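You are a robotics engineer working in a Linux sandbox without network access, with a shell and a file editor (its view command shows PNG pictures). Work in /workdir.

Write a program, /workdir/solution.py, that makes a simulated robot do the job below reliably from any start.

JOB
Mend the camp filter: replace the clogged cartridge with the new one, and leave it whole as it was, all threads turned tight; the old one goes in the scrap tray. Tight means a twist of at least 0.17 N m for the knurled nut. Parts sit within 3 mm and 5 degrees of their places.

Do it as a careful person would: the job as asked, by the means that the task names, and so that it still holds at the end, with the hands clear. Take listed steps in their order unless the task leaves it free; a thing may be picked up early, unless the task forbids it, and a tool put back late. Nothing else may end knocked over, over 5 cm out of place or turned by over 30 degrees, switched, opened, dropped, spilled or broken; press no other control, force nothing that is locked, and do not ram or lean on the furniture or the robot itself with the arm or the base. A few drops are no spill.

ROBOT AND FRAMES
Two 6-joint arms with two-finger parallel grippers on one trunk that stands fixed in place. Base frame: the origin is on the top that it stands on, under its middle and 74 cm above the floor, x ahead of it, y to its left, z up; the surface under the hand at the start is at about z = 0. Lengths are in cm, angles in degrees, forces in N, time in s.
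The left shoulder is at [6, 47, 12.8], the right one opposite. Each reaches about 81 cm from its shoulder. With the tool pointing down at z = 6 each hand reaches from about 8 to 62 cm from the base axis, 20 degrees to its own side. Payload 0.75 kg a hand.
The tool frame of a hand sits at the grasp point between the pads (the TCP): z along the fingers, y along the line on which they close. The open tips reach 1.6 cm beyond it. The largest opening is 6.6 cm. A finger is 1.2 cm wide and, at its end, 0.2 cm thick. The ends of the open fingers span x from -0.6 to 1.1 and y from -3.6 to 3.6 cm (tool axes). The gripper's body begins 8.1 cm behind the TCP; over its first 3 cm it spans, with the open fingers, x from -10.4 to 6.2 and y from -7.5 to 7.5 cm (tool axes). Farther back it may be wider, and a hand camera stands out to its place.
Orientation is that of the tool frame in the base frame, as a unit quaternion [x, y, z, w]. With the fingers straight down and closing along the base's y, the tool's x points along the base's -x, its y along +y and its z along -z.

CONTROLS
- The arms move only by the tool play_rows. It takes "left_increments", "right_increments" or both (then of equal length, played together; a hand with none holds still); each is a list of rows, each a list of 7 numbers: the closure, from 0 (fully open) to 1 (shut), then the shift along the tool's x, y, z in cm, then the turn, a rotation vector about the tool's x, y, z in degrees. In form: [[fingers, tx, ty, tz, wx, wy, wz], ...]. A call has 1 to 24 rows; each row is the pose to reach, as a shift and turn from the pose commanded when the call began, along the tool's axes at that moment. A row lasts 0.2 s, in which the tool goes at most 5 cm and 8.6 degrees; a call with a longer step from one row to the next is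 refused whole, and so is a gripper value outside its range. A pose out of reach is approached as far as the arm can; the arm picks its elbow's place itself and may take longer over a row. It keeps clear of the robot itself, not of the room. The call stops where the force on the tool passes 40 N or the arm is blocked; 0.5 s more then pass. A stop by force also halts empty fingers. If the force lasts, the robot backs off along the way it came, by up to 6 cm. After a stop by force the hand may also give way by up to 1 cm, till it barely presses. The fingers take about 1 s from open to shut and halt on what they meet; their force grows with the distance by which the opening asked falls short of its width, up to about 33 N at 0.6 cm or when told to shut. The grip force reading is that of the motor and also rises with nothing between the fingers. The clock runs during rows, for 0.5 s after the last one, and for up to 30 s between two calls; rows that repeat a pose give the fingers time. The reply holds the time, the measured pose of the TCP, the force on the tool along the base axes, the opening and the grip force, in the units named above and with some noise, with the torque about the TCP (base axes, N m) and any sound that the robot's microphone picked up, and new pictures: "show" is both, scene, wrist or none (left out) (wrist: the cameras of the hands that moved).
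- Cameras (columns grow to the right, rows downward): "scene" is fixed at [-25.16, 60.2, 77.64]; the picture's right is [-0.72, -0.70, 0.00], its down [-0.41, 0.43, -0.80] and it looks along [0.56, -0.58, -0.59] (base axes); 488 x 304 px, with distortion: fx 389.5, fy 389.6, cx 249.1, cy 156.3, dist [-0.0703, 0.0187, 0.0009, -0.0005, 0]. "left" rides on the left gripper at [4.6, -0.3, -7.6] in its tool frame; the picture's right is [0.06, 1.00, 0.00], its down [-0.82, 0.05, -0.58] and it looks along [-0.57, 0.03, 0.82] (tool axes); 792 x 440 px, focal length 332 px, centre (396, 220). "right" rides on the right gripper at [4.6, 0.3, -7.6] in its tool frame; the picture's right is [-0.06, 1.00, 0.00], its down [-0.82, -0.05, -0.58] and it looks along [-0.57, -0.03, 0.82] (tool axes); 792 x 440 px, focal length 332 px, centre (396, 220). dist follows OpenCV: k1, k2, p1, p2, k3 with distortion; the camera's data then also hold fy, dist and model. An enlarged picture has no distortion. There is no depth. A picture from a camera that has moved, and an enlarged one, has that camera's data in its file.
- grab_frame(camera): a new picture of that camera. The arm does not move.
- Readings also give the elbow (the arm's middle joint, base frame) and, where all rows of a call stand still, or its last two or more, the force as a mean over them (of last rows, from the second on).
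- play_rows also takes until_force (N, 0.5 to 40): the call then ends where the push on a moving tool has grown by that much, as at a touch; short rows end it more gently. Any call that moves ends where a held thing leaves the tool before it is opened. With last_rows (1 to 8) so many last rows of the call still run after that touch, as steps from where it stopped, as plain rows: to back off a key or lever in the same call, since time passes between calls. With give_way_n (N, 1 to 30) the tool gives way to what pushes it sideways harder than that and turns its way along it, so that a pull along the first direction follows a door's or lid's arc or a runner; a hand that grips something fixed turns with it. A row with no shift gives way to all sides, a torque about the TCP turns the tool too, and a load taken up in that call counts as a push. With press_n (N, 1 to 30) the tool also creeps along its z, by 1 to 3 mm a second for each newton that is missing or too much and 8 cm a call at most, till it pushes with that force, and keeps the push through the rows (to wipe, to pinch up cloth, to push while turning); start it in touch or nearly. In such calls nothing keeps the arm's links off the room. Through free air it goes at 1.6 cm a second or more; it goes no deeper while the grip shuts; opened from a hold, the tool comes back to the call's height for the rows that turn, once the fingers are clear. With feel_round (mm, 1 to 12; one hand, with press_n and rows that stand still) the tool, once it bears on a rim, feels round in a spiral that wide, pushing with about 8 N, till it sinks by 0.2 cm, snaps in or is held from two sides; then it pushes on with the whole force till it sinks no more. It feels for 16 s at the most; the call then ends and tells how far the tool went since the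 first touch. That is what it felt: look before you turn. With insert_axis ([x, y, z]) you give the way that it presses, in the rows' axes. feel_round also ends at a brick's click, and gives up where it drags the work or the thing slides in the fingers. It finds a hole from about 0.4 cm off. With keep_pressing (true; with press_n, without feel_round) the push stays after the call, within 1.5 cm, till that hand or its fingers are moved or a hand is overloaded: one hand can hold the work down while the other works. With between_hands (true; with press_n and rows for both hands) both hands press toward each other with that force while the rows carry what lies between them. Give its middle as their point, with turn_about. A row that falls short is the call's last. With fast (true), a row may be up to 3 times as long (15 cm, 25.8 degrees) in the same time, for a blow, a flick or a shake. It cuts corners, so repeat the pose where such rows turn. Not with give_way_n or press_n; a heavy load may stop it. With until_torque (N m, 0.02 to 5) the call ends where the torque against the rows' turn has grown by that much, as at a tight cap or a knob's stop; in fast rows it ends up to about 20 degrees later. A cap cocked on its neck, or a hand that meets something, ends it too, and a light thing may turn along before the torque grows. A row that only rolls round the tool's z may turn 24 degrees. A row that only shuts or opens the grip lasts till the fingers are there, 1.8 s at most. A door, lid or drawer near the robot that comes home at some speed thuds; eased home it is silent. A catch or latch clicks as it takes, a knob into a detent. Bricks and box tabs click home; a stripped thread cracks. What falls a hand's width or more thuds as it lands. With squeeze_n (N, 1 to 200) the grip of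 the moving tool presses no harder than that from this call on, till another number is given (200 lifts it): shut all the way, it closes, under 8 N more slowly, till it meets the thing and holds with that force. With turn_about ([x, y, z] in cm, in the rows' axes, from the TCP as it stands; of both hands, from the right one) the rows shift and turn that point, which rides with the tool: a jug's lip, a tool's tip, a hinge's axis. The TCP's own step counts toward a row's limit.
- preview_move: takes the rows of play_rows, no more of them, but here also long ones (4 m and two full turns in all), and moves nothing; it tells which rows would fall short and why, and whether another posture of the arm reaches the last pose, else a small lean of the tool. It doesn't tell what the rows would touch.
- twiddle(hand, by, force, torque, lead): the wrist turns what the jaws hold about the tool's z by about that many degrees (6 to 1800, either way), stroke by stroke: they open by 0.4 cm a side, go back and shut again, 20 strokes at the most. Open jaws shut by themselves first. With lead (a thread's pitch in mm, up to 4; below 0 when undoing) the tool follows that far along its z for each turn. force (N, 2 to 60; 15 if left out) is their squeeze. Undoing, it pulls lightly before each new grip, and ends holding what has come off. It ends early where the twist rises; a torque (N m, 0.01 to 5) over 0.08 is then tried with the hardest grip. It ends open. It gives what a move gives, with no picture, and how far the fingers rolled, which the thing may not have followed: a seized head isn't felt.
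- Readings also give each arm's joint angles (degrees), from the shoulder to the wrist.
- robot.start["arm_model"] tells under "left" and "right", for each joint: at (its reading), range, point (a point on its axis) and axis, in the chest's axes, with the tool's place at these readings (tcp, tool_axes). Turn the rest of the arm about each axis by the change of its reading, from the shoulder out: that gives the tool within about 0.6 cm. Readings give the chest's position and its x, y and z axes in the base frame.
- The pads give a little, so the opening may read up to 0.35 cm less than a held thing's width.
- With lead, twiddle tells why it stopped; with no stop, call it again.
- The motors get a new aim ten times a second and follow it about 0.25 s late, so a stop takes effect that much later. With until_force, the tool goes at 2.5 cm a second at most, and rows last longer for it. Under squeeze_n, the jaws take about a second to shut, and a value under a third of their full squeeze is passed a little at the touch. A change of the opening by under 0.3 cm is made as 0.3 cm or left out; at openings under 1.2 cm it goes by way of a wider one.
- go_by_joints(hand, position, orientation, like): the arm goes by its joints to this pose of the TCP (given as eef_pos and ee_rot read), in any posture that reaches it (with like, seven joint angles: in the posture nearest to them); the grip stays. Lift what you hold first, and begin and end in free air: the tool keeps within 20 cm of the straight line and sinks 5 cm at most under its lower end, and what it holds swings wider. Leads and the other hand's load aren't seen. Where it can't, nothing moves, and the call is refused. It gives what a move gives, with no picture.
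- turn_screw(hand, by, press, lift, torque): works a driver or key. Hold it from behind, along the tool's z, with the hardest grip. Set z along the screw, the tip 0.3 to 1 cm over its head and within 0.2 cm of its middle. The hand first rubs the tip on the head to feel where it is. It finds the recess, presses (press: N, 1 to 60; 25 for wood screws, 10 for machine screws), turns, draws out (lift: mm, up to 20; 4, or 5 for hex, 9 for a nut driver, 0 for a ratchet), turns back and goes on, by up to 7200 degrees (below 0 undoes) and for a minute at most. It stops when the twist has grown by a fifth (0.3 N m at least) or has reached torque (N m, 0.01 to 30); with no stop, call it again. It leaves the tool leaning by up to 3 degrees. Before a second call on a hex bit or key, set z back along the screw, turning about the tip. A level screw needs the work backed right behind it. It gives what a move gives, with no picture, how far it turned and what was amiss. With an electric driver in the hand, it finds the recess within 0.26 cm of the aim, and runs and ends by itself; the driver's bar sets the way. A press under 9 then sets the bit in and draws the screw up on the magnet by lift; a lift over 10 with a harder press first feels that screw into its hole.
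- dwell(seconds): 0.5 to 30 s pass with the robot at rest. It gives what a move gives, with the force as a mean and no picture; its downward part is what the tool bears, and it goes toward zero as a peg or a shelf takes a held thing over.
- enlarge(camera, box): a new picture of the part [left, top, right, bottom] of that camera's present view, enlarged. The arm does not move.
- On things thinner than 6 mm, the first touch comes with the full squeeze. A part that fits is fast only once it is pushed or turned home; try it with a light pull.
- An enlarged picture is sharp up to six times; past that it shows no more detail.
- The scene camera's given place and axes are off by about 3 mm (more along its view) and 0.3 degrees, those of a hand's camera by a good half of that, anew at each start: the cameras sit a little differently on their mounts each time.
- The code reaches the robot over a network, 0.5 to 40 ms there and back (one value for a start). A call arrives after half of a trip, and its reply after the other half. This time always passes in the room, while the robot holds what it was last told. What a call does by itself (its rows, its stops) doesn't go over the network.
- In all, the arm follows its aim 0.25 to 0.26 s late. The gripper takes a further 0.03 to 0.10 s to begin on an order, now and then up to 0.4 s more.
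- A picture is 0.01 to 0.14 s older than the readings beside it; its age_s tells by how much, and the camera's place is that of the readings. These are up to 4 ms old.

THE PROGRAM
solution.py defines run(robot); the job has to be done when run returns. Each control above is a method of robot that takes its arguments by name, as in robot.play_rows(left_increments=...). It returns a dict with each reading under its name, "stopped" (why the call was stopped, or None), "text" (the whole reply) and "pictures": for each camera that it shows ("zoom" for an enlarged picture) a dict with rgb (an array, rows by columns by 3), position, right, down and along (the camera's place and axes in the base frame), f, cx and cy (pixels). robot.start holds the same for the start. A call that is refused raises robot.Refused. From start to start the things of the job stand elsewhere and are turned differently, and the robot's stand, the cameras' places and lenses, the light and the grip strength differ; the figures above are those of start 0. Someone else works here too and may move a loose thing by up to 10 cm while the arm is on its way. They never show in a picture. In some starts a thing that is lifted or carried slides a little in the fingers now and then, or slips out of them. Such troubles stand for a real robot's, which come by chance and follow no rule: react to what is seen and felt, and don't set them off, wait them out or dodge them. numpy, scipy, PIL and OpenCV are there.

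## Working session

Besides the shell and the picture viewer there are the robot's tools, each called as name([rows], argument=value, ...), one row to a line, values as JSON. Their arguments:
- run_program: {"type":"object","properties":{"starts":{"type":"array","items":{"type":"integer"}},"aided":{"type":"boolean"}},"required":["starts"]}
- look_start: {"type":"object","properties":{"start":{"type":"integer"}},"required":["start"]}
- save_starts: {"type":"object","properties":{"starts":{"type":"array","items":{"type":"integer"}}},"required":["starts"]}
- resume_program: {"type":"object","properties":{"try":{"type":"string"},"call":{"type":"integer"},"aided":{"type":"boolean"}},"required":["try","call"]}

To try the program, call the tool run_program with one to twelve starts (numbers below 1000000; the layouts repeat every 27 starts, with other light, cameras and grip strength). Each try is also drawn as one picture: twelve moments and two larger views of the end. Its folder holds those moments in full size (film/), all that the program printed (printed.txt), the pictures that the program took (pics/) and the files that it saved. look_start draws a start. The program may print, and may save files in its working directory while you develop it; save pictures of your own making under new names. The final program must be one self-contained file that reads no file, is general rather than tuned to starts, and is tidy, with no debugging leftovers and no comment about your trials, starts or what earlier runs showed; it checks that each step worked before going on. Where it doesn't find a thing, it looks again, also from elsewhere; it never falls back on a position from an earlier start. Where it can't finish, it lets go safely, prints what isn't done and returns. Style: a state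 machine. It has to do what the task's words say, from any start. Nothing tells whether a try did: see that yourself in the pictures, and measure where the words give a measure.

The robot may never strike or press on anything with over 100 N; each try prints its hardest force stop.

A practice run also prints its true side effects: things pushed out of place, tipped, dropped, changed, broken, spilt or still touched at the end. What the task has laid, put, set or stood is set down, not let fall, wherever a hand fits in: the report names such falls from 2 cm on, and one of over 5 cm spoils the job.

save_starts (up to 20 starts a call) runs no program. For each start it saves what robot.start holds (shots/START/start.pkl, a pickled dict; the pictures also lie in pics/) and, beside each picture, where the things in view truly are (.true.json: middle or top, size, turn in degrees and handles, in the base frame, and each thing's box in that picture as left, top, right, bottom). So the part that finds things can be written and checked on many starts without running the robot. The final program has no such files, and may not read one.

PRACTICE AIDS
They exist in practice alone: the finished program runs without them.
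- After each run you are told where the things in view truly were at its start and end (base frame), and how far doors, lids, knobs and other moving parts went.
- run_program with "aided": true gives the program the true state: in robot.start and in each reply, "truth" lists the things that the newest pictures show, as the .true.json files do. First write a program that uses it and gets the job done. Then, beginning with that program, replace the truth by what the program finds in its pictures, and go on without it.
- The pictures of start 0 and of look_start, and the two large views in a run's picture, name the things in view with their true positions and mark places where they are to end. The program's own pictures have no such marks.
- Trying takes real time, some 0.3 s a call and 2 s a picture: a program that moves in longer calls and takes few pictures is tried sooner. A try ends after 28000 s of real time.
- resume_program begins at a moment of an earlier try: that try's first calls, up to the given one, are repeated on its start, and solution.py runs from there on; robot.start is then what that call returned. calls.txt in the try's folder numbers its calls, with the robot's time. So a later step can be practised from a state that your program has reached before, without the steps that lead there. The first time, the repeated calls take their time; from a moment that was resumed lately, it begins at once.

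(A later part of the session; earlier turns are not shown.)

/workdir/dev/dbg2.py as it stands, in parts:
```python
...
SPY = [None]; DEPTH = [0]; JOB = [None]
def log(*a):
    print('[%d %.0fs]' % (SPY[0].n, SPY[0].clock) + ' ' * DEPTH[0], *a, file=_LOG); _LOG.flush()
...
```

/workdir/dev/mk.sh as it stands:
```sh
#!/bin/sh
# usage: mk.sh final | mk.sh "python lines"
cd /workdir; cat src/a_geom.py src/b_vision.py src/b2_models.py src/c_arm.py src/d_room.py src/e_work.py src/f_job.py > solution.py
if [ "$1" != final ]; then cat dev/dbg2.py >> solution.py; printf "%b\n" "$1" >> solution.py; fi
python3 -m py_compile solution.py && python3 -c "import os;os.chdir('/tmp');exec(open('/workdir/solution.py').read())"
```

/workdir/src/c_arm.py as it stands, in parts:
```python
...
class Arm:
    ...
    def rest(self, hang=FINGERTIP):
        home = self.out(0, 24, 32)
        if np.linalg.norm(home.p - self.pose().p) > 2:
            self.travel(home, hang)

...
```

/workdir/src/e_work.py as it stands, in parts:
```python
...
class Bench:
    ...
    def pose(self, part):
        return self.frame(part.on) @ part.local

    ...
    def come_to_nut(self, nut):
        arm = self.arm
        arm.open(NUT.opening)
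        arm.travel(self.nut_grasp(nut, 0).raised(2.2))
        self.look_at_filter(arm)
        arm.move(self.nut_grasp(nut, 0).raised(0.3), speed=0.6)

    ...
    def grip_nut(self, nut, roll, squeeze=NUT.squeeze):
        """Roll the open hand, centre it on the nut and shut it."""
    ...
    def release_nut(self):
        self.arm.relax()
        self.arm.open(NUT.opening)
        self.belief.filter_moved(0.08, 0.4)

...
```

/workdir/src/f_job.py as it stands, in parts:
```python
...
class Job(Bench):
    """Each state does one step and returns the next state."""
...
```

```bash
cd /workdir && cat src/f_job.py; cat dev/dbg2.py
```

```text
# ---------------------------------------------------------------- the job, as a state machine

EASY_REACH, FARTHEST_REACH = 48.7, 50.0
HELPER_LEANS = [0, 15, 30, 42]


class Job(Bench):
    """Each state does one step and returns the next state."""

    def __init__(self, robot):
        super().__init__(robot)
        self.home, self.scrapped = None, False
        self.started, self.tight = set(), set(self.nuts)
        self.setbacks = (Trouble, robot.Refused)
        self.interrupted, self.failures = None, 0

    def survey(self):
        """Find the filter, calibrate both arms on it, and chart the table."""
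        arms, views = (self.helper, self.arm), {}
        for arm in arms:
            arm.take_command()
            arm.open()
            arm.rest()
        for arm in arms:
            arm.gain, views[arm] = 1.0, []
            for lookout in self.lookouts(arm, 5 * self.failures):
                arm.travel(lookout)
                views[arm].append(arm.look())
            arm.gain = table_gain([view.image for view in views[arm]])
            for view in views[arm]:
                view.image *= arm.gain
            arm.learn_from_fingers(views[arm][-1])
            views[arm] += self.calibrate(arm, views[arm])
            arm.rest()
        for arm in arms:
            for view in views[arm]:
                view.camera = arm.camera(view.q)
        views = views[self.arm] + views[self.helper]
        for part in (self.tray, self.new):
            if not self.spot(views, part, [part.kind]):
                raise Trouble(f"the {part.name} is nowhere to be seen")
        self.heights = chart(views, self.clouds())
        self.helper, self.arm = sorted(arms, key=lambda arm: arm.distance(self.pose(self.tray).p))
        pose = self.belief.filter()
        bearing = self.arm.bearing(pose.p)
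        self.home = upright(pose.p, bearing + wrap(pose.yaw - bearing, 180))
        self.belief.filter_moved(0, 0, to=self.home)
        return self.make_room

    @staticmethod
    def base_patch(views):
        """The rough pose of the filter's blue base; None if these pictures do not show it."""
        colour, z, area = BASE.patch
        patches = [patch for view in views for patch in view.patches(colour, z) if 0.35 * area < patch[1] < 1.6 * area]
        return min(patches, key=lambda patch: abs(patch[1] - area))[0] if patches else None

    def calibrate(self, arm, overview):
        """Look at the filter from several sides."""
        rough = self.base_patch(overview) if self.home is None else self.belief.filter()
        if rough is None:
            raise Trouble("the filter is nowhere to be seen")
        bearing, distance, views, fixes = arm.bearing(rough.p), arm.distance(rough.p), [], 0
        for back, z, aside, lean in ((15, 29, 0, 0), (11, 25, 35, 8), (11, 25, -35, 8), (20, 23, 0, 20)):
            lookout = arm.out(bearing, min(distance - back, 47), z + 1.5 * self.failures)
            lean += 1.5 * max(distance - back - 47, 0)
            arm.travel(Pose(lookout.p, pointing_down(bearing + aside, lean)))
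            views.append(arm.look())
            arm.learn_from_fingers(views[-1])
            if self.home is None:
                self.home = self.base_patch(views) or rough
                self.belief.filter_moved(3, 6, to=self.home)
            fixes += bool(self.sees_filter(arm, views[-1], search=60 if fixes < 2 else 20))
        if fixes < 3:
            self.home = None
            raise Trouble("the filter could not be measured")
        return views

    def work_place(self):
        """The nearest place along the filter's length at which the upright hand reaches both nuts."""
        for shift in [0, *np.arange(1.5, 25, 0.5)]:
            place = self.belief.filter() @ Pose([-shift, 0, 0])
            if self.arm.distance(place([ROD_OFFSET, 0, 0])) <= (EASY_REACH if shift else FARTHEST_REACH):
                return place
        raise Trouble("the filter cannot be brought within reach")

    def make_room(self):
        """Move the new cartridge aside if it stands where the filter has to go."""
        arm, new = self.arm, self.new
        ends, clouds = (self.belief.filter(), self.work_place()), list(FILTER_BULK)
        if span(ends[1].p - ends[0].p) >= 1:
            clouds.append(PULLING.shifted([-4, 0, 0])(hand_cloud(FULL_OPENING)))
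        track = [np.vstack([end(cloud) for end in ends]) for cloud in clouds]
        room, point = self.room(new, extra=track), self.pose(new).p
        if new.on is arm or room.gap(point) < 6.5 or room.approach(arm, CARTRIDGE, point)[0] < 2.5:
            if new.on is not arm:
                self.take(arm, new)
            self.park(arm, new, track)
        return self.draw_near

    def slide(self, place, within):
        """Move the filter along its length, low down so that it does not tip.

        It is drawn by its hose barb, or pushed with both fingertips.
        """
        arm = self.arm
        for _ in range(4):
            way = self.belief.filter().inverse()(place.p)[0]
            if abs(way) < within:
                return
            hold = PULLING if way < 0 else PUSHING
            self.view_filter()
            arm.open(3.5 if way < 0 else FULL_OPENING)
            arm.travel(self.belief.filter() @ hold.shifted([-4, 0, 5]))
            self.look_at_filter(arm)
            arm.move(self.belief.filter() @ hold.shifted([-1.5, 0, 0.5]), speed=1)
            self.sees_filter(arm, arm.look())
            arm.move(self.belief.filter() @ hold, speed=0.4)
            if way < 0:
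                arm.settle(self.belief.filter() @ hold)
                arm.shut(BARB.squeeze)
                if abs(arm.width - BARB.width) > 0.5:
                    raise Trouble("the fingers did not close well on the filter's barb")
            arm.move(place @ hold.shifted([np.sign(way), 0, 0]), speed=0.6)
            self.belief.filter_moved(0.5 + 0.05 * abs(way), 1 + 0.4 * abs(way), to=arm.pose() @ hold.inverse())
            arm.relax()
            arm.open(3.5 if way < 0 else FULL_OPENING)
            arm.move(place @ hold.shifted([-4, 0, 2]), speed=1)
            self.view_filter()
        raise Trouble("the filter does not slide to where it should")

    def view_filter(self):
        """Look at the filter from some way off; search for it if it is not where it was."""
        arm = self.arm
        for aside in (0, 0, 20, -20):
            pose = self.belief.filter()
            arm.travel(arm.out(arm.bearing(pose.p) + aside, min(arm.distance(pose.p) - 16, 47), 26, 5), self.hang(arm))
            view = arm.look()
            if self.sees_filter(arm, view, search=30):
                return
            patch = self.base_patch([view])
            if patch:
                self.belief.filter_moved(1.5, 5, to=upright(patch.p, pose.yaw + wrap(patch.yaw - pose.yaw, 180)))
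        raise Trouble("the filter is not where it was")

    def draw_near(self):
        self.slide(self.work_place(), within=1.3)
        return self.take_apart

    def take_apart(self):
        """Take off the topmost part and park it."""
        part = next((part for part in self.nuts + self.stack[::-1] if part.on != TABLE), None)
        if part is None:
            return self.take_out_old
        if part.on == FILTER and part in self.nuts:
            self.come_to_nut(part)
            if len(self.tight) == 2:
                self.find_roll_axis()
            self.tight.clear()
            self.unscrew(part)
        elif part.on == FILTER:
            self.take(self.arm, part)
        self.park(self.arm, part)
        return self.take_apart

    def tray_leans(self, room):
        point = flat(self.pose(self.tray).p) + TRAY_FLOOR * UP
        return [lean for lean in HELPER_LEANS if room.approach(self.helper, CARTRIDGE, point, leans=[lean])[0] > 0]

    def relay_spot(self):
        """A place on the table that both arms reach: (point, yaw of the working hand)."""
        room, options = self.room(self.old, self.tray), []
        leans = self.tray_leans(room)
        for point in CELLS[22::2, ::2].reshape(-1, 3):
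            if leans and self.arm.distance(point) < 57 and self.helper.distance(point) < 68 and room.gap(point) > 4.5:
                gap, yaw, _ = room.approach(self.arm, CARTRIDGE, point)
                other_gap, _, lean = room.approach(self.helper, CARTRIDGE, point, leans=leans) if gap > 1 else (0, 0, 0)
                if other_gap > 1:
                    reach = max(self.arm.distance(point), self.helper.distance(point), 50)
                    options.append((gap + other_gap + 0.4 * min(room.gap(point), 8) - 0.04 * lean - 0.1 * reach, point, yaw))
        if not options:
            raise Trouble("there is no place where both arms reach")
        return max(options, key=lambda option: option[0])[1:]

    def helper_can_get(self, part):
        room = self.room(part, self.tray)
        return room.approach(self.helper, part.kind, self.pose(part).p, leans=self.tray_leans(room))[0] > 0.5

    def take_out_old(self):
        """Stand the clogged cartridge where the other arm can get it."""
        arm, old = self.arm, self.old
        if old.on == TABLE and span(self.pose(old)(old.kind.body).mean(0) - self.pose(self.tray).p) < 3:
            self.scrapped = True
            return self.put_together
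        if old.on == FILTER or old.on == TABLE and not self.helper_can_get(old):
            self.helper.rest()
            self.take(arm, old)
        if old.on is arm:
            self.set_down(arm, old, *self.relay_spot())
        arm.rest()
        return self.scrap_old

    def scrap_old(self):
        helper, old = self.helper, self.old
        if old.on is not helper:
            self.find(helper, self.tray)
            self.take(helper, old, self.tray_leans(self.room(old, self.tray)))
        self.find(helper, self.tray)
        point = flat(self.pose(self.tray).p) + TRAY_FLOOR * UP
        lean = angle_between(old.local.axis, -UP)
        self.set_down(helper, old, point, self.room(old, self.tray).approach(helper, CARTRIDGE, point, leans=[lean])[1])
        self.scrapped = True
        helper.rest()
        return self.put_together

    def put_together(self):
        """Put the next part on."""
        part = next((part for part in [self.new] + self.stack if part.on != FILTER or not self.sits(part)), None)
        if part is None:
            return self.start_nuts
        if part.on is not self.arm:
            self.take(self.arm, part)
        self.fit(part)
        return self.put_together

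    def start_nuts(self):
        """Put the next nut on its rod."""
        nut = next((nut for nut in self.nuts if nut not in self.started), None)
        if nut is None:
            return self.run_nuts_down
        if nut.on == FILTER:
            self.come_to_nut(nut)
            self.unscrew(nut)
        elif nut.on == TABLE:
            self.take(self.arm, nut)
        self.start_nut(nut)
        self.started.add(nut)
        return self.start_nuts

    def run_nuts_down(self):
        for nut in self.nuts[::-1]:
            self.come_to_nut(nut)
            self.run_down(nut)
        return self.tighten_nuts

    def tighten_nuts(self):
        nut = next((nut for nut in self.nuts if nut not in self.tight), None)
        if nut is None:
            return self.put_back
        self.come_to_nut(nut)
        self.tighten(nut)
        self.tight.add(nut)
        return self.tighten_nuts

    def put_back(self):
        self.slide(self.home, within=1.5)
        self.arm.rest()
        return None

    # setbacks

    def free_hand(self, arm):
        """Keep what is still held and can come along, let go of all else, and go up."""
        part = self.held(arm)
        if part and abs(arm.width - part.kind.width) > 0.7:
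            self.lose(arm, part)
        elif part in self.nuts and np.linalg.norm(self.pose(part).p - self.seat(part, 0).p) < THREAD + 0.25:
            part.on, part.local = FILTER, Pose(part.seat + THREAD * UP)
        arm.relax()
        if not self.held(arm):
            arm.open(max(arm.width + 1.2, 3.5))
        arm.move(arm.pose().raised(2), speed=0.4)
        arm.rise(self.hang(arm))
        arm.take_command()

    def is_in_place(self, part):
        """Look down on the filter to see whether a part is in its place there."""
        arm, before = self.arm, (part.kind, part.on, part.local)
        kinds = [kind for kind in part.kind.attitudes() if not kind.tilt]
        arm.open()
        arm.travel(self.seat(part, self.work_yaw(part)).raised(kinds[0].clear + 2 + self.failures) @ kinds[0].grasp())
        view = self.look_at_filter(arm)
        for kind in kinds:
            part.kind, part.on, part.local = kind, FILTER, Pose(part.seat + THREAD * UP * (kind is NUT))
            if self.sees(view, part):
                self.note_found(part)
                return True
        part.kind, part.on, part.local = before
        return False

    def check_pile(self):
        """See whether a lost part has dropped back into its place, and whether the topmost ones are still there."""
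        order = [self.old, self.new] + self.stack + self.nuts
        pile = [part for part in order if part.on == FILTER]
        loose = [part for part in order[order.index(pile[-1]) + 1 if pile else 0:-2] + self.nuts if part.lost_by is self.arm]
        for part in loose + pile[::-1]:
            if part.on == FILTER and part in self.nuts or self.is_in_place(part):
                return
            self.lose(self.arm, part)

    def recover(self):
        """Get the hands free, see how things stand, and go back to the step that failed."""
        arm, helper = self.arm, self.helper
        self.free_hand(helper)
        self.free_hand(arm)
        if self.interrupted == self.survey:
            return self.survey
        helper.rest(self.hang(helper))
        part = self.held(arm)
        if part:
            self.park(arm, part)
            self.lose(arm, part)
        self.belief.filter_moved(0.3, 1.5)
        self.view_filter()
        self.check_pile()
        for part in self.parts:
            if part.lost_by is helper:
                arm.rest()
                self.find(helper, part)
                helper.rest()
            elif part.lost_by:
                self.find(arm, part)
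        return self.take_out_old if self.interrupted == self.scrap_old else self.interrupted

    def give_up(self):
        """Put down what is held, draw the arms back, and say what is not done."""
        for arm in (self.helper, self.arm):
            try:
                self.free_hand(arm)
                if self.held(arm):
                    self.park(arm, self.held(arm))
                arm.rest()
            except self.setbacks as trouble:
                print(f"Setback: {trouble}")
        if not self.scrapped:
            print("Not done: the clogged cartridge is not in the scrap tray")
        for part in [self.new] + self.stack + self.nuts:
            if part.on != FILTER:
                print(f"Not done: the {part.name} is not on the filter")
            elif part in self.nuts and part not in self.tight:
                print(f"Not done: the {part.name} is not tight")
        if self.home and span(self.belief.filter().p - self.home.p) > 3:
            print("Not done: the filter is not back where it stood")

    def run(self, state):
        patience = 12
        while state:
            try:
                following = state()
                self.failures *= state == self.recover
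            except self.setbacks as trouble:
                print(f"Setback: {trouble}")
                self.interrupted = self.interrupted if state == self.recover else state
                self.failures, patience = self.failures + 1, patience - 1
                following = self.recover if self.failures < 4 and patience else self.give_up
            state = following


def run(robot):
    job = Job(robot)
    job.run(job.survey)


# ======== development only
import pickle, time, zlib, os, traceback, functools, json
np.set_printoptions(precision=2, suppress=True, linewidth=250)
_LOG = open('log.txt', 'w')
NAMES = {'dome': 'filter dome', 'yoke': 'yoke bar', 'strainer': 'strainer disc', 'near nut': 'knurled nut', 'far nut': 'knurled nut'}
class Spy:
    def __init__(s, robot):
        s._r = robot; s.start = robot.start; s.Refused = robot.Refused; s.n = 0; s.clock = 0; s.truth = {}; s.last = robot.start; s.pics = 0
        s.note(robot.start)
    def note(s, r):
        s.clock = r.get('clock', s.clock)
        if 'right_force' in r: s.last = r
        if 'truth' in r:
            T = {}
            for x in r['truth']: T.setdefault(x['name'], []).append(x)
            s.truth = T
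    def __getattr__(s, name):
        def call(**kw):
            try: r = getattr(s._r, name)(**kw)
            except s.Refused as e:
                log('  REFUSED', name, e); raise
            s.n += 1; s.note(r)
            extra = [l for l in r.get('text', '').split('\n') if l and not l.startswith(('left_', 'right_', 'clock', 'chest', 'left joints', 'right joints')) and 'times; it has' not in l and l != 'taken' and not l.startswith('stops so far')]
            if extra or r.get('stopped'): log('  ROBOT:', name, r.get('stopped'), extra)
            return r
        return call
SPY = [None]; DEPTH = [0]; JOB = [None]
def log(*a):
    print('[%d %.0fs]' % (SPY[0].n, SPY[0].clock) + ' ' * DEPTH[0], *a, file=_LOG); _LOG.flush()
def true_of(part):
    T = SPY[0].truth.get(NAMES.get(part.name, part.name), [])
    if not T or part.local is None: return ''
    P = JOB[0].pose(part) @ getattr(part.kind, 'rest', Pose()); mid = P(UP * part.kind.standing.height / 2)
    t = min(T, key=lambda x: np.linalg.norm(np.array(x['centre']) - mid))
    s = 'true %s tilt %s err %s' % (t['centre'], t['tilt'], mid - t['centre'])
    if not part.kind.standing.is_round: s += ' yaw err %.1f' % wrap(P.yaw - t['yaw'], 180)
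    return s
def true_filter():
    T = SPY[0].truth.get('filter base'); F = JOB[0].belief.filter()
    return 'F %s %.1f' % (F.p[:2], F.yaw) + (' err %s %.1f tilt %s' % (F.p[:2] - T[0]['centre'][:2], wrap(F.yaw - T[0]['yaw'], 180), T[0]['tilt']) if T else '')
def keep(view, tag, **more):
    d = dict(view.__dict__); d['image'] = cv2.imencode('.jpg', np.clip(d['image'], 0, 255).astype(np.uint8), [1, 95])[1]; d['camera'] = (view.camera.p, view.camera.R); d.update(more)
    open('v%04d_%s.pkl' % (view.n, tag.replace(' ', '_')), 'wb').write(zlib.compress(pickle.dumps(d), 1))
def short(a):
    if isinstance(a, Part): return a.name
    if isinstance(a, Arm): return a.name[0]
    if isinstance(a, Pose): return 'P%s' % a.p
    if isinstance(a, (View, list)): return ''
    if isinstance(a, float): return '%.2f' % a
    return str(a)
def hook(cls, name, before=None, after=None):
    f = getattr(cls, name)
    @functools.wraps(f)
    def g(self, *a, **k):
        if before: log(name, *[short(x) for x in a]); DEPTH[0] += 1
        try: r = f(self, *a, **k)
        finally:
            if before: DEPTH[0] -= 1
        if after: after(self, r, *a, **k)
        return r
    setattr(cls, name, g)
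for n in 'take put_right draw_clear examine set_down fit unscrew start_nut tighten run_down find slide line_up close_on calibrate view_filter is_in_place'.split(): hook(Job, n, before=True)
_locate = locate; LAST = [None]
def locate(*a, **k):
    LAST[0] = _locate(*a, **k); return LAST[0]
def ms(): return '%d/%.2f' % (LAST[0].matched, LAST[0].share)
def _look(arm, view):
    view.n = SPY[0].n; view.truth = SPY[0].truth; view.hand = (arm.pose().p, arm.pose().R); view.arm = arm.name; view.width = arm.width
    view.parts = {p.name: (str(getattr(p.on, 'name', p.on)), JOB[0].pose(p).p, JOB[0].pose(p).R) for p in JOB[0].parts if p.local is not None}
    view.filter = JOB[0].belief.state[26:].copy()
    if KEEP: keep(view, arm.name[0])
hook(Arm, 'placed', after=lambda a, r, v: _look(a, r))
hook(Job, 'sees_filter', after=lambda j, r, arm, view, **k: log('filter', arm.name[0], r, ms(), true_filter(), arm.errors()))
hook(Job, 'sees', after=lambda j, r, view, part, *a, **k: log('sees', part.name, r, ms(), part.local.p, 'tilt', LAST[0].pose.axis[:2] * 57.3, true_of(part)))
hook(Job, 'shows_strainer', after=lambda j, r, view: log('strainer shows', r))
hook(Job, 'measure', after=lambda j, r, arm, part, view: (not r or angle_between(part.local.axis, -UP) > part.kind.lean + 3) and log('measure', r, part.name, part.local.p, part.local.axis, true_of(part)))
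hook(Job, 'spot', after=lambda j, r, views, part, kinds: log('spot', part.name, r, 'as', part.kind.tilt, part.local and '%.0f' % part.local.yaw, part.local and part.local.p, true_of(part)))
def F(arm): r = SPY[0].last; return 'F %s' % r[arm.name + '_force']
hook(Arm, 'nod', after=lambda a, r, d: log('nod %.2f -> %.2f' % (d, r), 'z %.2f' % a.pose().p[2], F(a)))
hook(Arm, 'shut', after=lambda a, r, s: log('shut', a.width, SPY[0].last[a.name + '_finger_force'], F(a)))
hook(Arm, 'roll', after=lambda a, r, by, *x, **k: a.closure == 1 and log('roll %.0f' % by, 'q6 %.1f lag %.1f twist %.2f' % (a.q[5], a.command[5] - a.q[5], a.twist), a.width, F(a)))
hook(Arm, 'settle', after=lambda a, r, goal, point=(0, 0, 0), hover=0, **k: log('settled', a.pose(a.q + a.dip(hover))(point) - goal(point), goal.to(a.pose(a.q + a.dip(hover)))[3:]))
KEEP = True
KINDS = dict(NUT=NUT, YOKE=YOKE, DOME=DOME, STRAINER=STRAINER, BLOCK=BLOCK, TOPPED_BLOCK=TOPPED_BLOCK, RING=RING, CARTRIDGE=CARTRIDGE, TRAY=TRAY)
def dump(job, state):
    class P(pickle.Pickler):
        def persistent_id(s, o):
            if o is SPY[0]: return ('robot', 0)
            if o is job.setbacks: return ('setbacks', 0)
            if callable(o) and getattr(o, '__self__', None) is job: return ('state', o.__name__)
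            if isinstance(o, Fallen): return ('fallen', next(k for k, v in KINDS.items() if v is o.standing), float(o.tilt))
            if isinstance(o, Kind): return ('kind', next(k for k, v in KINDS.items() if v is o))
            if isinstance(o, type) and o.__name__ in ('Arm', 'Belief', 'Part', 'Pose'): return ('class', o.__name__)
    with open('s%04d_%s.pk' % (SPY[0].n, state.__name__), 'wb') as f: P(f).dump((job.__dict__, state.__name__, SPY[0].n))
def undump(path):
    class U(pickle.Unpickler):
        def persistent_load(s, i): return SPY[0] if i[0] == 'robot' else Fallen(KINDS[i[1]], i[2]) if i[0] == 'fallen' else KINDS[i[1]] if i[0] == 'kind' else (Trouble, SPY[0].Refused) if i[0] == 'setbacks' else getattr(job, i[1]) if i[0] == 'state' else globals()[i[1]]
    job = Job.__new__(Job); d, name, n = U(open(path, 'rb')).load(); job.__dict__.update(d); SPY[0].n = n
    b = job.belief
    for p in job.parts + [job.__dict__.get('strainer', job.old)]: p.__dict__.setdefault('lost_by', None)
    job.__dict__.setdefault('strainer', Part("strainer disc", STRAINER, (0, 0, 14), [0.8], on=TABLE))
    for a in (job.arm, job.helper): a.__dict__.setdefault('relative_calls', 99)
    if len(b.state) == 27:
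        k = list(range(12)) + list(range(13, 25)) + [26, 27, 28]; s = np.zeros(29); D = np.eye(29); s[k] = b.state; D[np.ix_(k, k)] = b.doubt; b.state, b.doubt = s, D
        for a in (job.arm, job.helper): a.first = 0 if a.name == 'right' else 13
    return job, getattr(job, name)
def wrap_state(name):
    f = getattr(Job, name)
    @functools.wraps(f)
    def g(job):
        dump(job, getattr(job, name)); log('== STATE', name, time.strftime('%H:%M:%S'))
        if name == STOP_AT: return None
        try: return f(job)
        except Exception as e:
            log('!! TROUBLE', e, ' < '.join(f.name for f in traceback.extract_tb(e.__traceback__)[::-1] if f.name not in ('g', 'step'))); raise
    setattr(Job, name, g)
for n in 'survey make_room draw_near take_apart take_out_old scrap_old put_together start_nuts run_nuts_down tighten_nuts put_back recover give_up'.split(): wrap_state(n)
RESUME = None; STOP_AT = None
def run(robot):
    SPY[0] = Spy(robot)
    try:
        if RESUME:
            job, state = undump('/workdir/runs/' + RESUME); JOB[0] = job
            job.run(state)
        else:
            JOB[0] = Job(SPY[0]); JOB[0].run(JOB[0].survey)
    except Exception:
        log(traceback.format_exc()); print(traceback.format_exc().split('\n')[-2])
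    print('calls', SPY[0].n, 'clock', SPY[0].clock)
_FOL = open('follow.txt', 'w'); _follow = Arm.follow
def follow(arm, path):
    path = np.array([arm.q] + list(path)); _follow(arm, path[1:])
    who = traceback.extract_stack(limit=2)[0].name
    print(json.dumps([SPY[0].n, arm.name, who, arm.closure] + [np.round(x, 3).tolist() for x in (path[0], path[-2], path[-1], arm.command, arm.q)]), file=_FOL); _FOL.flush()
Arm.follow = follow
```

```bash
cd /workdir && cat src/c_arm.py
```

```text
# ---------------------------------------------------------------- what the readings are off by, and where the filter is

class Belief:
    """A Kalman filter that every picture of the fingers or of the filter refines.

    For each arm it holds six joint offsets, the camera's shift and turn on its mount, and the play of the last joint;
    last come the filter's x, y and yaw.
    """

    def __init__(self):
        arm = [1.5, 1, 1.5, 3, 3, 3, 0.25, 0.25, 0.25, 0.2, 0.2, 0.2, 1]
        self.state = np.zeros(29)
        self.doubt = np.diag(np.square(arm + arm + [0, 0, 0]))

    def filter(self, state=None):
        x, y, yaw = (self.state if state is None else state)[26:]
        return upright([x, y, 0], yaw)

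    def loosen(self, first, spread):
        k = first + np.arange(len(spread))
        self.doubt[k, k] += np.square(spread)

    def forget(self, k, spread):
        self.state[k] = self.doubt[k] = self.doubt[:, k] = 0
        self.loosen(k, [spread])

    def filter_moved(self, shift, spin, to=None):
        self.loosen(26, [shift, shift, spin])
        if to is not None:
            self.state[26:] = *to.p[:2], to.yaw

    def learn(self, view, edges, seems, blockers=(), search=0, upper=()):
        """Fit the edges of a known thing, with those high up on it; seems(state) is where it would seem to be.

        Tells whether that worked; None if too little of the thing is in sight to say.
        """
        expected = seems(self.state)
        H = np.array([expected.to(seems(self.state + 0.01 * e)) / 0.01 for e in np.eye(29)]).T
        spread = H @ self.doubt @ H.T + np.diag([0.01] * 3 + [0.03] * 3) ** 2
        sight = locate(view, edges, expected, spread, blockers, search, reaches=(10, 6, 4, 2.5, 2))
        if upper:
            starts = best_lean(view, upper, sight.pose, blockers, 6 if search > 30 else 2), expected
            sight = max((locate(view, edges + upper, expected, spread, blockers, start=start) for start in starts),
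                        key=lambda each: each.matched)
        change = expected.to(sight.pose)
        if not sight.sure or sight.share < 0.55 or change @ np.linalg.solve(spread, change) > 40:
            return False if sight.expected > 70 else None
        gain = self.doubt @ H.T @ np.linalg.inv(spread)
        remaining = np.linalg.inv(np.linalg.inv(spread) + sight.information)
        self.state = self.state + gain @ change
        self.doubt = self.doubt - gain @ (spread - remaining) @ gain.T
        return True


# ---------------------------------------------------------------- one arm

SAFE_LEVEL = 21.0
SHAKE = (0.9, -0.7, 0.55, -0.4, 0.25, -0.12, 0)


class Arm:
    """An arm with its hand and camera. q holds the joint readings; poses are true ones."""

    def __init__(self, robot, name, belief):
        self.robot, self.name, self.belief = robot, name, belief
        start = robot.start
        self.first = 0 if name == "right" else 13
        self.signs = np.array([1, 1, 1, 1, 1, 1] if name == "right" else [-1, 1, 1, -1, 1, -1])
        self.shoulder = np.add(start["chest position"], start["arm_model"][name]["point"][1])
        self.read(start)
        reading = forward(self.q)[0].shifted(self.shoulder)
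        self.mount = reading.inverse() @ View(start["pictures"][name]).camera
        self.command = self.q - self.lag(self.q, 0)
        self.closure, self.gain, self.last_fix, self.relative_calls = 0.0, 1.0, self.q, 0

    # readings and poses

    def read(self, reply):
        q = np.delete(reply[self.name + "_joint angles"], 2) * self.signs
        rotation = Rotation.from_quat(reply[self.name + "_ee_rot"]).as_matrix()
        self.q = self.refined(q, Pose(reply[self.name + "_eef_pos"], rotation))
        self.width = reply[self.name + "_width"]
        self.twist = float(np.dot(reply[self.name + "_wrist_torque"], -rotation[:, 2]))
        return reply

    def refined(self, q, reading):
        """Joint angles near q that agree with a read tool pose, which has finer steps than they."""
        pose, J = forward(q)
        weights = np.array([1 / 0.015] * 3 + [1 / 0.07] * 3)
        J, miss = J.T * weights, pose.shifted(self.shoulder).to(reading) * weights
        return q + np.linalg.solve(J @ J.T + np.eye(6) / 0.05 ** 2, J @ miss)

    def errors(self, state=None):
        return (self.belief.state if state is None else state)[self.first:self.first + 13]

    def offsets(self, state=None):
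        errors = self.errors(state)
        return errors[:6] + np.eye(6)[5] * errors[12]

    def lens(self, state=None):
        return self.mount.nudged(self.errors(state)[6:12])

    def pose(self, q=None, state=None):
        return forward((self.q if q is None else q) + self.offsets(state))[0].shifted(self.shoulder)

    def camera(self, q=None, state=None):
        return self.pose(q, state) @ self.lens(state)

    def joints(self, pose):
        """The readings at which the tool truly has this pose; None if it is out of reach."""
        q = inverse(pose.shifted(-self.shoulder))
        if q is None:
            return None
        q = q - self.offsets()
        return q if np.all((q > JOINT_LOW) & (q < JOINT_HIGH)) else None

    def reach(self, pose):
        """The readings for this pose, with the hand leaning outwards as far as it must to get there."""
        sideways = towards(self.bearing(pose.p) + 90)
        for lean in np.arange(0, 50, 0.5):
            q = self.joints(Pose(pose.p, turn(-lean * sideways) @ pose.R))
            if q is not None:
                return q
        raise Trouble(f"the {self.name} arm cannot reach {np.round(pose.p)}")

    def bearing(self, point):
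        return heading(point - self.shoulder)

    def distance(self, point):
        return span(point - self.shoulder)

    def out(self, bearing, distance, z, lean=0.0):
        return Pose(flat(self.shoulder) + distance * towards(bearing) + z * UP, pointing_down(bearing, lean))

    # pictures

    def look(self):
        view = View(self.robot.grab_frame(camera=self.name)["pictures"][self.name], self.gain)
        self.q = self.refined(self.q, view.camera @ self.mount.inverse())
        self.belief.forget(self.first + 12, 1)
        return self.placed(view)

    def zoom(self, view, point, reach):
        """An enlarged part of the present view that shows so many cm round a point."""
        size = np.array(view.image.shape[1::-1])
        half = np.minimum(reach * view.scale(point), size / 2 - 1)
        middle = np.clip(view.project(point), half, size - half)
        box = [int(v) for v in np.r_[middle - half, middle + half]]
        return self.placed(View(self.robot.enlarge(camera=self.name, box=box)["pictures"]["zoom"], self.gain))

    def placed(self, view):
        view.q, view.camera = self.q, self.camera()
        view.hidden = view.cover([self.pose()(cloud) for cloud in finger_clouds(self.width)])
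        return view

    def learn_from_fingers(self, view):
        camera, hidden, view.hidden = self.camera(), view.hidden, 0 * view.hidden
        self.belief.learn(view, finger_edges(self.width), lambda state: camera @ self.lens(state).inverse(), search=24)
        view.camera, view.hidden = self.camera(), hidden

    def learn_from_filter(self, view, upper, blockers, search):
        moved = min(np.abs(self.q - self.last_fix)[:5].max() / 30, 1) + 0.05
        self.belief.loosen(self.first, [0.08 * np.sqrt(moved)] * 6)
        self.last_fix = self.q
        worked = self.belief.learn(
            view, BASE.edges, lambda state: view.camera @ self.camera(state=state).inverse() @ self.belief.filter(state),
            blockers, search, upper)
        view.camera = self.camera()
        return worked

    # motion

    @staticmethod
    def lag(q, way):
        """How far the joints rest off their command, by gravity and by friction against the way they went."""
        pose = forward(q)[0]
        out = span(pose.p - HAND * pose.axis)
        sag = np.array([0, 0.028 * out + 0.1, 0.33, 0, 0.05, 0])
        return sag - way * np.array([0.15, 0.3 + 0.019 * out, 0.42, 0.22, 0.25, 0.2])

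    def send(self, steps, command, **options):
        """One call of rows. Tells why it was stopped, if it was."""
        rows = [[float(v) for v in (self.closure, *step)] for step in steps]
        stopped = self.read(self.robot.play_rows(**{self.name + "_increments": rows}, **options))["stopped"]
        self.command = self.q.copy() if stopped else command
        self.relative_calls += 1
        return stopped

    def play(self, commands, **options):
        """Send joint commands as rows, in as many calls as they need."""
        path = [self.command]
        for command in commands:
            step = (command - path[-1]) @ np.stack([forward(path[-1])[1].T, forward(command)[1].T])
            parts = int(max(np.linalg.norm(step[:, :3], axis=1).max() / 4.5, np.linalg.norm(step[:, 3:], axis=1).max() / 8))
            path += list(np.linspace(path[-1], command, parts + 2)[1:])
        for first in range(1, len(path), 24):
            origin, batch = forward(self.command)[0].inverse(), path[first:first + 24]
            steps = [Pose().to(origin @ forward(command)[0]) for command in batch]
            stopped = self.send(steps, batch[-1], **options)
            if stopped:
                raise Trouble(f"the {self.name} arm was stopped: {stopped}")

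    def follow(self, path):
        """Pass through these joint readings, leading each joint by its friction."""
        path = np.array([self.q] + list(path))
        ways = np.clip(np.diff(path, axis=0) / 0.03, -1, 1)
        self.play([q - self.lag(q, way) for q, way in zip(path[1:], ways)])

    @staticmethod
    def shares(count):
        """Even steps from 0 to 1, the last one short."""
        count = int(count) + 2
        return np.r_[np.arange(1, count) / (count - 0.7), 1]

    def move(self, goal, speed=2.5):
        """Go straight to a pose, at so many cm a row."""
        start = self.pose()
        step = start.to(goal)
        rows = max(np.linalg.norm(step[:3]) / speed, np.linalg.norm(step[3:]) / 6)
        self.follow([self.reach(start.nudged(step * share)) for share in self.shares(rows)])

    def sweep(self, goal):
        """Swing to a pose joint by joint, never lower than the two ends."""
        start, end = self.pose(), self.reach(goal)
        path = []
        for share in self.shares(max(np.linalg.norm(goal.p - start.p) / 3.2, np.abs(end - self.q).max() / 7)):
            pose = self.pose(self.q + share * (end - self.q))
            path.append(self.reach(pose.raised(start.p[2] + share * (goal.p[2] - start.p[2]) - pose.p[2])))
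        self.follow(path)
        if np.linalg.norm(self.pose().p - goal.p) > 3:
            raise Trouble(f"the {self.name} arm did not get to {np.round(goal.p)}")

    def rise(self, hang=FINGERTIP):
        """Go straight up till what hangs so far under the TCP is above the filter."""
        pose = self.pose()
        if pose.p[2] < SAFE_LEVEL + hang - 0.4:
            self.move(pose.raised(SAFE_LEVEL + hang - pose.p[2]))

    def travel(self, goal, hang=FINGERTIP):
        """Go up, across and down to a pose."""
        over = goal.raised(max(SAFE_LEVEL + hang - goal.p[2], 0))
        self.rise(hang)
        if self.relative_calls > 20:
            self.take_command()
        self.sweep(over)
        if over.p[2] > goal.p[2]:
            self.move(goal)

    def rest(self, hang=FINGERTIP):
        home = self.out(0, 24, 32)
        if np.linalg.norm(home.p - self.pose().p) > 2:
            self.travel(home, hang)

    def wrist_turn(self, q, point, by):
        """The turns of the three wrist joints that shift a point of the tool by x and y and turn it by a yaw."""
        pose, J = forward(q + self.offsets())
        shift = J[:3, 3:] + np.radians(np.cross(J[3:, 3:].T, pose.R @ point)).T
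        return np.clip(np.linalg.solve(np.vstack([shift[:2], J[5, 3:]]), by), -2.5, 2.5)

    def trim(self, goal, point, within, hovers=False):
        """Bring a point of the tool over its goal with the light wrist joints, shaking off their friction.

        If the tool hovers, it is aimed such that a dip of the arm takes it there.
        """
        at_rest = self.q - self.lag(self.q, 0)
        for _ in range(5):
            q = self.q + hovers * self.dip(self.pose().p[2] - goal.p[2])
            miss = np.r_[(goal(point) - self.pose(q)(point))[:2], self.pose(q).to(goal)[5]]
            if span(miss) < within and abs(miss[2]) < 8 * within:
                break
            wrist = self.q[3:] + self.wrist_turn(q, point, miss)
            self.play([np.r_[at_rest[:3], wrist + shake] for shake in SHAKE])

    def settle(self, goal, point=np.zeros(3), hover=0.0, within=0.1):
        """Bring a point of the tool to its place in a pose close by, or to so many cm over that."""
        def miss():
            return self.pose(self.q + self.dip(hover)).to(goal)

        for _ in range(2):
            if span(miss()) > 0.3 or np.linalg.norm(miss()[3:]) > 1:
                self.follow([self.reach(goal) - self.dip(hover)])
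        if abs(miss()[2]) > 1.3:
            raise Trouble(f"the {self.name} hand is held up on its way to {np.round(goal.p)}")
        lead = 0.0
        for _ in range(4):
            if abs(miss()[2]) < 0.13:
                break
            depth = lead - miss()[2]
            lead = np.clip(depth - self.nod(depth), -0.3, 0.3)
        self.trim(goal, point, within, hover > 0)

    def dip(self, depth):
        """The turn of the shoulder joint that lowers the tool so far."""
        return np.array([0, np.degrees(depth / self.distance(self.pose().p)), 0, 0, 0, 0])

    def nod(self, depth):
        """Lower or raise the tool by the shoulder joint alone; tells how far it really went."""
        height, dip = self.pose().p[2], self.dip(depth)
        self.follow([self.q + dip * share for share in self.shares(abs(depth) / 0.25)])
        return height - self.pose().p[2]

    def sinks(self, depth):
        """Lower the tool so far in light steps; tells whether nothing stopped it on the way."""
        level = self.pose().p[2] - depth
        while self.pose().p[2] > level:
            if self.nod(0.45) < 0.13:
                self.relax()
                return False
        return True

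    def worm(self, depth, sway, point):
        """Lower the tool slowly while the wrist sways a point of it to and fro, in one direction after the other."""
        start, steps = self.q, np.linspace(0, 1, 48)[1:]
        strokes = sway * (0.4 + 0.6 * steps) * np.sin(14 * np.pi * steps)
        shifts = [stroke * towards(450 * step) for step, stroke in zip(steps, strokes)]
        self.follow([start + self.dip(depth * step) + np.r_[0, 0, 0, self.wrist_turn(start, point, shift)]
                     for step, shift in zip(steps, shifts)])

    def relax(self):
        self.follow([self.q])

    def roll(self, by, speed=22, **options):
        """Turn the hand about its own axis. Tells why it was stopped, if it was."""
        count = int(abs(by) / speed) + 1
        steps = [[0, 0, 0, 0, 0, by * (k + 1) / count] for k in range(count)]
        return self.send(steps, self.command + [0, 0, 0, 0, 0, by], **options)

    def open(self, opening=FULL_OPENING):
        self.closure = float(np.clip(1 - opening / FULL_OPENING, 0, 1))
        self.play([self.command])

    def shut(self, squeeze):
        self.closure = 1.0
        self.play([self.command], squeeze_n=squeeze)

    def take_command(self):
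        """Make the command a known one, in free air: over many relative rows it creeps."""
        command = self.q - self.lag(self.q, 0)
        pose = forward(command)[0].shifted(self.shoulder)
        self.read(self.robot.go_by_joints(hand=self.name, position=pose.p.tolist(),
                                          orientation=Rotation.from_matrix(pose.R).as_quat().tolist(),
                                          like=np.insert(command * self.signs, 2, 0).tolist()))
        self.command, self.relative_calls = command, 0
```

```bash
cd /workdir && for s in 208 201 204 211 112 113 114 115 116 117 118 119; do echo "--- $s"; awk '/STATE tighten_nuts/{p=1} /STATE put_back/{p=0} p' runs/047_start$s/log.txt | grep -E "tighten |roll" | sed -E 's/.*tighten (.*)/\n\1:/; s/.*q6 (-?[0-9.]+) lag (-?[0-9.]+) twist (-?[0-9.]+).*/\1:\3/' | tr '\n' ' ' | sed 's/far nut/\nfar nut/' | awk '{n=NF; s=$1" "$2" ("n") ..."; for(i=(n>13?n-12:3);i<=n;i++) s=s" "$i; print s}'; done
```

```text
--- 208
near nut: (17) ... -136.3:0.07 -116.7:0.05 -96.6:0.06 -76.6:0.04 -56.6:0.04 -36.6:0.04 -16.7:0.00 3.4:0.07 23.1:0.11 42.7:0.19 48.0:0.31 52.9:0.28 57.6:0.34
far nut: (12) ... -146.9:0.18 -141.8:0.20 -136.9:0.21 -132.0:0.21 -127.0:0.26 -122.0:0.24 -116.5:0.11 -97.4:0.27 -92.2:0.31 -87.6:0.37
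--- 201
near nut: (19) ... -94.7:0.05 -74.7:0.08 -54.5:0.07 -35.0:0.04 -14.8:0.04 5.3:0.07 25.2:0.09 45.1:0.06 64.7:0.15 70.0:0.22 74.8:0.28 79.6:0.30 84.4:0.38
far nut: (13) ... -145.2:0.18 -140.5:0.18 -135.4:0.23 -130.6:0.22 -125.2:0.22 -120.2:0.21 -115.4:0.22 -110.3:0.21 -105.0:0.12 -86.1:0.32 -80.6:0.38
--- 204
near nut: (17) ... -134.9:0.09 -115.1:0.02 -94.8:0.03 -75.2:0.05 -55.3:0.04 -35.2:0.06 -15.3:0.05 5.2:0.06 24.7:0.13 44.0:0.25 48.9:0.30 54.2:0.28 59.0:0.35
far nut: (10) ... -145.2:0.15 -140.5:0.21 -135.5:0.23 -130.6:0.23 -125.5:0.10 -106.1:0.31 -100.9:0.28 -96.0:0.37
--- 211
near nut: (19) ... -114.8:0.05 -95.0:0.06 -75.3:0.05 -55.3:0.03 -35.3:0.03 -15.3:-0.01 4.7:0.06 24.5:0.16 29.8:0.19 34.5:0.20 39.6:0.26 44.3:0.32 48.9:0.33
far nut: (10) ... -150.5:0.20 -145.6:0.20 -140.7:0.24 -135.5:0.25 -130.6:0.24 -125.8:0.25 -120.8:0.30 -115.7:0.33
--- 112
near nut: (17) ... -134.9:0.09 -115.2:0.07 -95.2:0.06 -75.1:0.06 -54.9:0.09 -35.2:0.05 -15.2:0.09 4.7:0.05 24.7:0.08 44.4:0.19 49.1:0.24 54.2:0.29 58.8:0.34
far nut: (15) ... -146.3:0.12 -141.5:0.16 -136.3:0.18 -131.6:0.17 -126.6:0.23 -121.7:0.20 -116.7:0.22 -111.6:0.26 -106.8:0.27 -101.4:0.22 -96.2:0.15 -91.2:0.13 -72.2:0.38
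--- 113
near nut: (17) ... -136.4:0.04 -116.5:0.06 -96.7:0.04 -76.2:0.03 -56.8:0.02 -36.8:0.06 -16.6:0.05 3.2:0.05 23.5:0.12 43.2:0.22 48.1:0.22 52.9:0.28 57.6:0.39
far nut: (12) ... -147.4:0.13 -142.2:0.16 -137.2:0.18 -132.3:0.16 -127.5:0.23 -122.4:0.23 -117.5:0.27 -112.6:0.25 -107.5:0.29 -102.8:0.34
--- 114
near nut: (18) ... -118.2:0.08 -98.4:0.06 -78.1:0.06 -58.3:0.04 -38.1:0.10 -18.4:0.03 1.6:0.07 21.7:0.06 41.4:0.15 46.6:0.24 51.3:0.26 56.2:0.33 61.2:0.34
far nut: (13) ... -148.9:0.23 -143.6:0.20 -138.9:0.17 -133.9:0.24 -129.0:0.23 -124.1:0.27 -119.1:0.28 -114.3:0.31 -108.9:0.22 -103.5:0.01 -84.8:0.34
--- 115
near nut: (19) ... -94.5:0.04 -74.5:0.04 -54.4:0.08 -34.4:0.05 -14.2:0.06 5.5:0.10 25.2:0.13 30.8:0.14 35.4:0.17 40.1:0.22 45.2:0.23 50.0:0.29 55.0:0.36
far nut: (12) ... -145.5:0.19 -140.5:0.17 -135.9:0.20 -130.7:0.20 -125.8:0.22 -120.7:0.27 -116.0:0.24 -111.1:0.27 -106.2:0.33 -100.9:0.37
--- 116
near nut: (21) ... -58.1:0.03 -38.1:0.02 -18.1:0.01 2.1:0.07 22.2:0.09 41.8:0.13 46.9:0.15 51.8:0.16 56.6:0.19 61.7:0.25 66.2:0.28 71.2:0.27 76.2:0.36
far nut: (18) ... -132.8:0.18 -128.0:0.16 -122.6:0.19 -117.9:0.27 -113.1:0.24 -108.2:0.23 -103.2:0.28 -98.1:0.27 -93.3:0.31 -88.4:0.30 -83.3:0.28 -78.4:0.32 -73.5:0.36
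--- 117
near nut: (17) ... -137.4:0.05 -117.5:0.03 -97.8:0.01 -77.4:0.02 -57.5:0.05 -37.7:0.02 -17.6:0.03 2.4:0.07 22.1:0.14 27.0:0.18 31.5:0.24 36.4:0.29 41.4:0.35
far nut: (11) ... -148.3:0.20 -143.4:0.20 -138.4:0.17 -133.1:0.21 -128.4:0.27 -123.5:0.25 -118.6:0.25 -113.5:0.30 -108.7:0.36
--- 118
near nut: (18) ... -116.2:0.01 -96.2:0.02 -76.0:0.05 -55.9:0.10 -36.2:0.06 -16.3:0.03 3.8:0.04 23.9:0.04 43.8:-0.02 63.6:0.12 83.0:0.28 88.4:0.30 92.9:0.37
far nut: (14) ... nut: -147.5:0.16 -142.6:0.19 -137.7:0.21 -132.6:0.21 -127.5:0.28 -122.5:0.28 -117.9:0.24 -112.9:0.28 -108.0:0.27 -103.1:0.31 -98.3:0.32 -93.1:0.34
--- 119
near nut: (21) ... -56.6:0.08 -36.7:0.01 -16.9:0.02 3.1:0.04 23.1:0.09 42.7:0.19 48.0:0.22 52.9:0.23 57.7:0.28 62.3:0.29 67.2:0.32 72.2:0.32 77.0:0.36
far nut: (12) ... -147.3:0.23 -142.5:0.24 -137.5:0.27 -132.7:0.27 -127.5:0.24 -122.9:0.29 -117.5:0.25 -112.6:0.31 -107.7:0.27 -102.9:0.37
```

```bash
cd /workdir && ls runs/047_start114/ | grep -E "tighten|put_back"; ls runs/047_start112/ | grep -E "tighten|put_back"
cat > dev/x10.py <<'EOF'

def _state(job, nut):
    SPY[0].grab_frame(camera=job.arm.name); T = SPY[0].truth; p = job.pose(nut).p
    t = min(T['knurled nut'], key=lambda x: np.linalg.norm(np.array(x['centre'])[:2] - p[:2]))
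    return t['yaw'], T.get('yoke bar', [{}])[0].get('yaw'), T.get('yoke bar', [{}])[0].get('tilt')
_tn = Job.turn_nut
def turn_nut(job, nut, by, **k):
    _tn(job, nut, by, **k)
    log('CHECK', nut.name, 'q6 %.1f twist %.2f' % (job.arm.q[5], job.arm.twist), _state(job, nut), job.arm.width)
Job.turn_nut = turn_nut
def _pb(job):
    arm = job.arm
    nut = job.nuts[1]
    job.come_to_nut(nut); job.grip_nut(nut, 0, squeeze=200)
    log('CHECK undo', _state(job, nut))
    for k in range(24):
        job.turn_nut(nut, -4)
    job.release_nut()
    arm.rest()
Job.put_back = _pb
EOF
```

```text
s0826_tighten_nuts.pk
s0855_tighten_nuts.pk
s0879_put_back.pk
s0879_tighten_nuts.pk
s0745_tighten_nuts.pk
s0773_tighten_nuts.pk
s0800_put_back.pk
s0800_tighten_nuts.pk
```

```bash
cd /workdir && dev/mk.sh "RESUME='047_start114/s0855_tighten_nuts.pk'; KEEP=False" && cat dev/x10.py >> solution.py && python3 -m py_compile solution.py && echo ok
```

```text
ok
```

resume_program(try="047_start114", call=855, aided=true)

```text
start 114: the program ran to its end; ended at 1174 s after 103 calls; force stops 0; side effects: wf base was pushed out of place; picture: runs/049_start114/film.png
truly, at the start (base frame, cm): new cartridge middle [30.4, -24.0, 4.3], turned -118.0 degrees; carbon block middle [37.0, -5.0, 13.2], turned -90.0 degrees; strainer disc middle [37.0, -5.0, 14.5], turned -90.0 degrees; filter dome middle [37.0, -5.0, 10.0], turned -90.0 degrees; yoke bar middle [37.0, -5.0, 17.5], turned -90.0 degrees; knurled nut middle [37.0, 0.2, 18.8], turned -90.0 degrees; knurled nut middle [37.0, -10.2, 18.8], turned -90.0 degrees; clogged cartridge middle [37.0, -5.0, 8.1], turned -90.0 degrees; scrap top [38.0, 22.0, 0.4], turned -90.0 degrees; filter base middle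 [37.0, -5.0, 9.4], turned -90.0 degrees; scrap tray middle [38.0, 22.0, 1.3], turned -90.0 degrees; filter leaflet middle [62.4, 24.2, 13.3], turned -76.0 degrees
truly, at the end (base frame, cm): new cartridge middle [36.3, -14.0, 8.1], turned -89.0 degrees; seal ring middle [36.3, -14.0, 11.2], turned -100.0 degrees; carbon block middle [36.2, -14.0, 13.2], turned -115.0 degrees; strainer disc middle [36.2, -14.0, 14.5], turned -114.0 degrees; filter dome middle [36.2, -14.0, 10.0], turned -95.0 degrees; yoke bar middle [36.3, -14.1, 17.5], turned -94.0 degrees; knurled nut middle [36.8, -8.8, 18.9], turned -113.0 degrees; knurled nut middle [35.9, -19.2, 18.8], turned 53.0 degrees; clogged cartridge middle [37.7, 22.3, 4.7], turned -52.0 degrees; scrap top [38.0, 22.0, 0.4], turned -90.0 degrees; scrap tray middle [38.0, 22.0, 1.3], turned -90.0 degrees
calls 958 clock 1173.7
```

```bash
cd /workdir && grep -E "CHECK|ROBOT" runs/049_start114/log.txt
```

```text
[868 1124s]  CHECK far nut q6 -149.0 twist 0.18 (-159.0, -95.0, 0) 2.27
[870 1125s]  CHECK far nut q6 -143.8 twist 0.22 (-164.0, -95.0, 0) 2.27
[872 1126s]  CHECK far nut q6 -138.7 twist 0.25 (-169.0, -95.0, 0) 2.27
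[874 1126s]  CHECK far nut q6 -133.7 twist 0.29 (-174.0, -95.0, 0) 2.27
[876 1127s]  CHECK far nut q6 -129.0 twist 0.23 (-179.0, -95.0, 0) 2.27
[878 1128s]  CHECK far nut q6 -124.1 twist 0.28 (177.0, -95.0, 0) 2.27
[880 1129s]  CHECK far nut q6 -118.9 twist 0.27 (172.0, -95.0, 0) 2.27
[882 1130s]  CHECK far nut q6 -114.1 twist 0.30 (168.0, -95.0, 0) 2.27
[884 1130s]  CHECK far nut q6 -108.4 twist 0.09 (167.0, -95.0, 0) 2.23
[886 1131s]  CHECK far nut q6 -89.6 twist 0.29 (160.0, -95.0, 0) 2.12
[888 1132s]  CHECK far nut q6 -84.6 twist 0.29 (155.0, -95.0, 0) 2.12
[890 1132s]  CHECK far nut q6 -79.6 twist 0.35 (151.0, -95.0, 0) 2.12
[904 1145s] CHECK undo (151.0, -95.0, 0)
[906 1146s] CHECK far nut q6 -5.0 twist -0.24 (153.0, -95.0, 0) 2.25
[908 1147s] CHECK far nut q6 -9.0 twist -0.28 (157.0, -95.0, 0) 2.25
[910 1148s] CHECK far nut q6 -13.1 twist -0.21 (161.0, -95.0, 0) 2.25
[912 1148s] CHECK far nut q6 -17.2 twist -0.25 (166.0, -95.0, 0) 2.25
[914 1149s] CHECK far nut q6 -21.2 twist -0.24 (170.0, -95.0, 0) 2.25
[916 1150s] CHECK far nut q6 -25.4 twist -0.20 (174.0, -95.0, 0) 2.25
[918 1151s] CHECK far nut q6 -29.4 twist -0.23 (178.0, -95.0, 0) 2.25
[920 1151s] CHECK far nut q6 -33.4 twist -0.17 (-178.0, -95.0, 0) 2.25
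[922 1152s] CHECK far nut q6 -37.1 twist -0.18 (-174.0, -95.0, 0) 2.23
[924 1153s] CHECK far nut q6 -41.6 twist -0.18 (-170.0, -95.0, 0) 2.23
[926 1154s] CHECK far nut q6 -45.3 twist -0.17 (-166.0, -95.0, 0) 2.23
[928 1154s] CHECK far nut q6 -49.7 twist -0.17 (-161.0, -95.0, 0) 2.23
[930 1155s] CHECK far nut q6 -53.5 twist -0.13 (-157.0, -95.0, 0) 2.23
[932 1156s] CHECK far nut q6 -57.7 twist -0.16 (-153.0, -95.0, 0) 2.23
[934 1157s] CHECK far nut q6 -61.6 twist -0.12 (-149.0, -95.0, 0) 2.23
[936 1157s] CHECK far nut q6 -65.7 twist -0.10 (-145.0, -95.0, 0) 2.23
[938 1158s] CHECK far nut q6 -69.7 twist -0.14 (-141.0, -95.0, 0) 2.23
[940 1159s] CHECK far nut q6 -73.6 twist -0.11 (-137.0, -95.0, 0) 2.23
[942 1160s] CHECK far nut q6 -77.4 twist -0.07 (-133.0, -95.0, 0) 2.23
[944 1160s] CHECK far nut q6 -81.6 twist -0.16 (-129.0, -94.0, 0) 2.23
[946 1161s] CHECK far nut q6 -85.5 twist -0.10 (-125.0, -94.0, 0) 2.23
[948 1162s] CHECK far nut q6 -89.6 twist -0.08 (-121.0, -94.0, 0) 2.23
[950 1163s] CHECK far nut q6 -93.9 twist -0.10 (-117.0, -94.0, 0) 2.23
[952 1164s] CHECK far nut q6 -97.8 twist -0.08 (-113.0, -94.0, 0) 2.23
```

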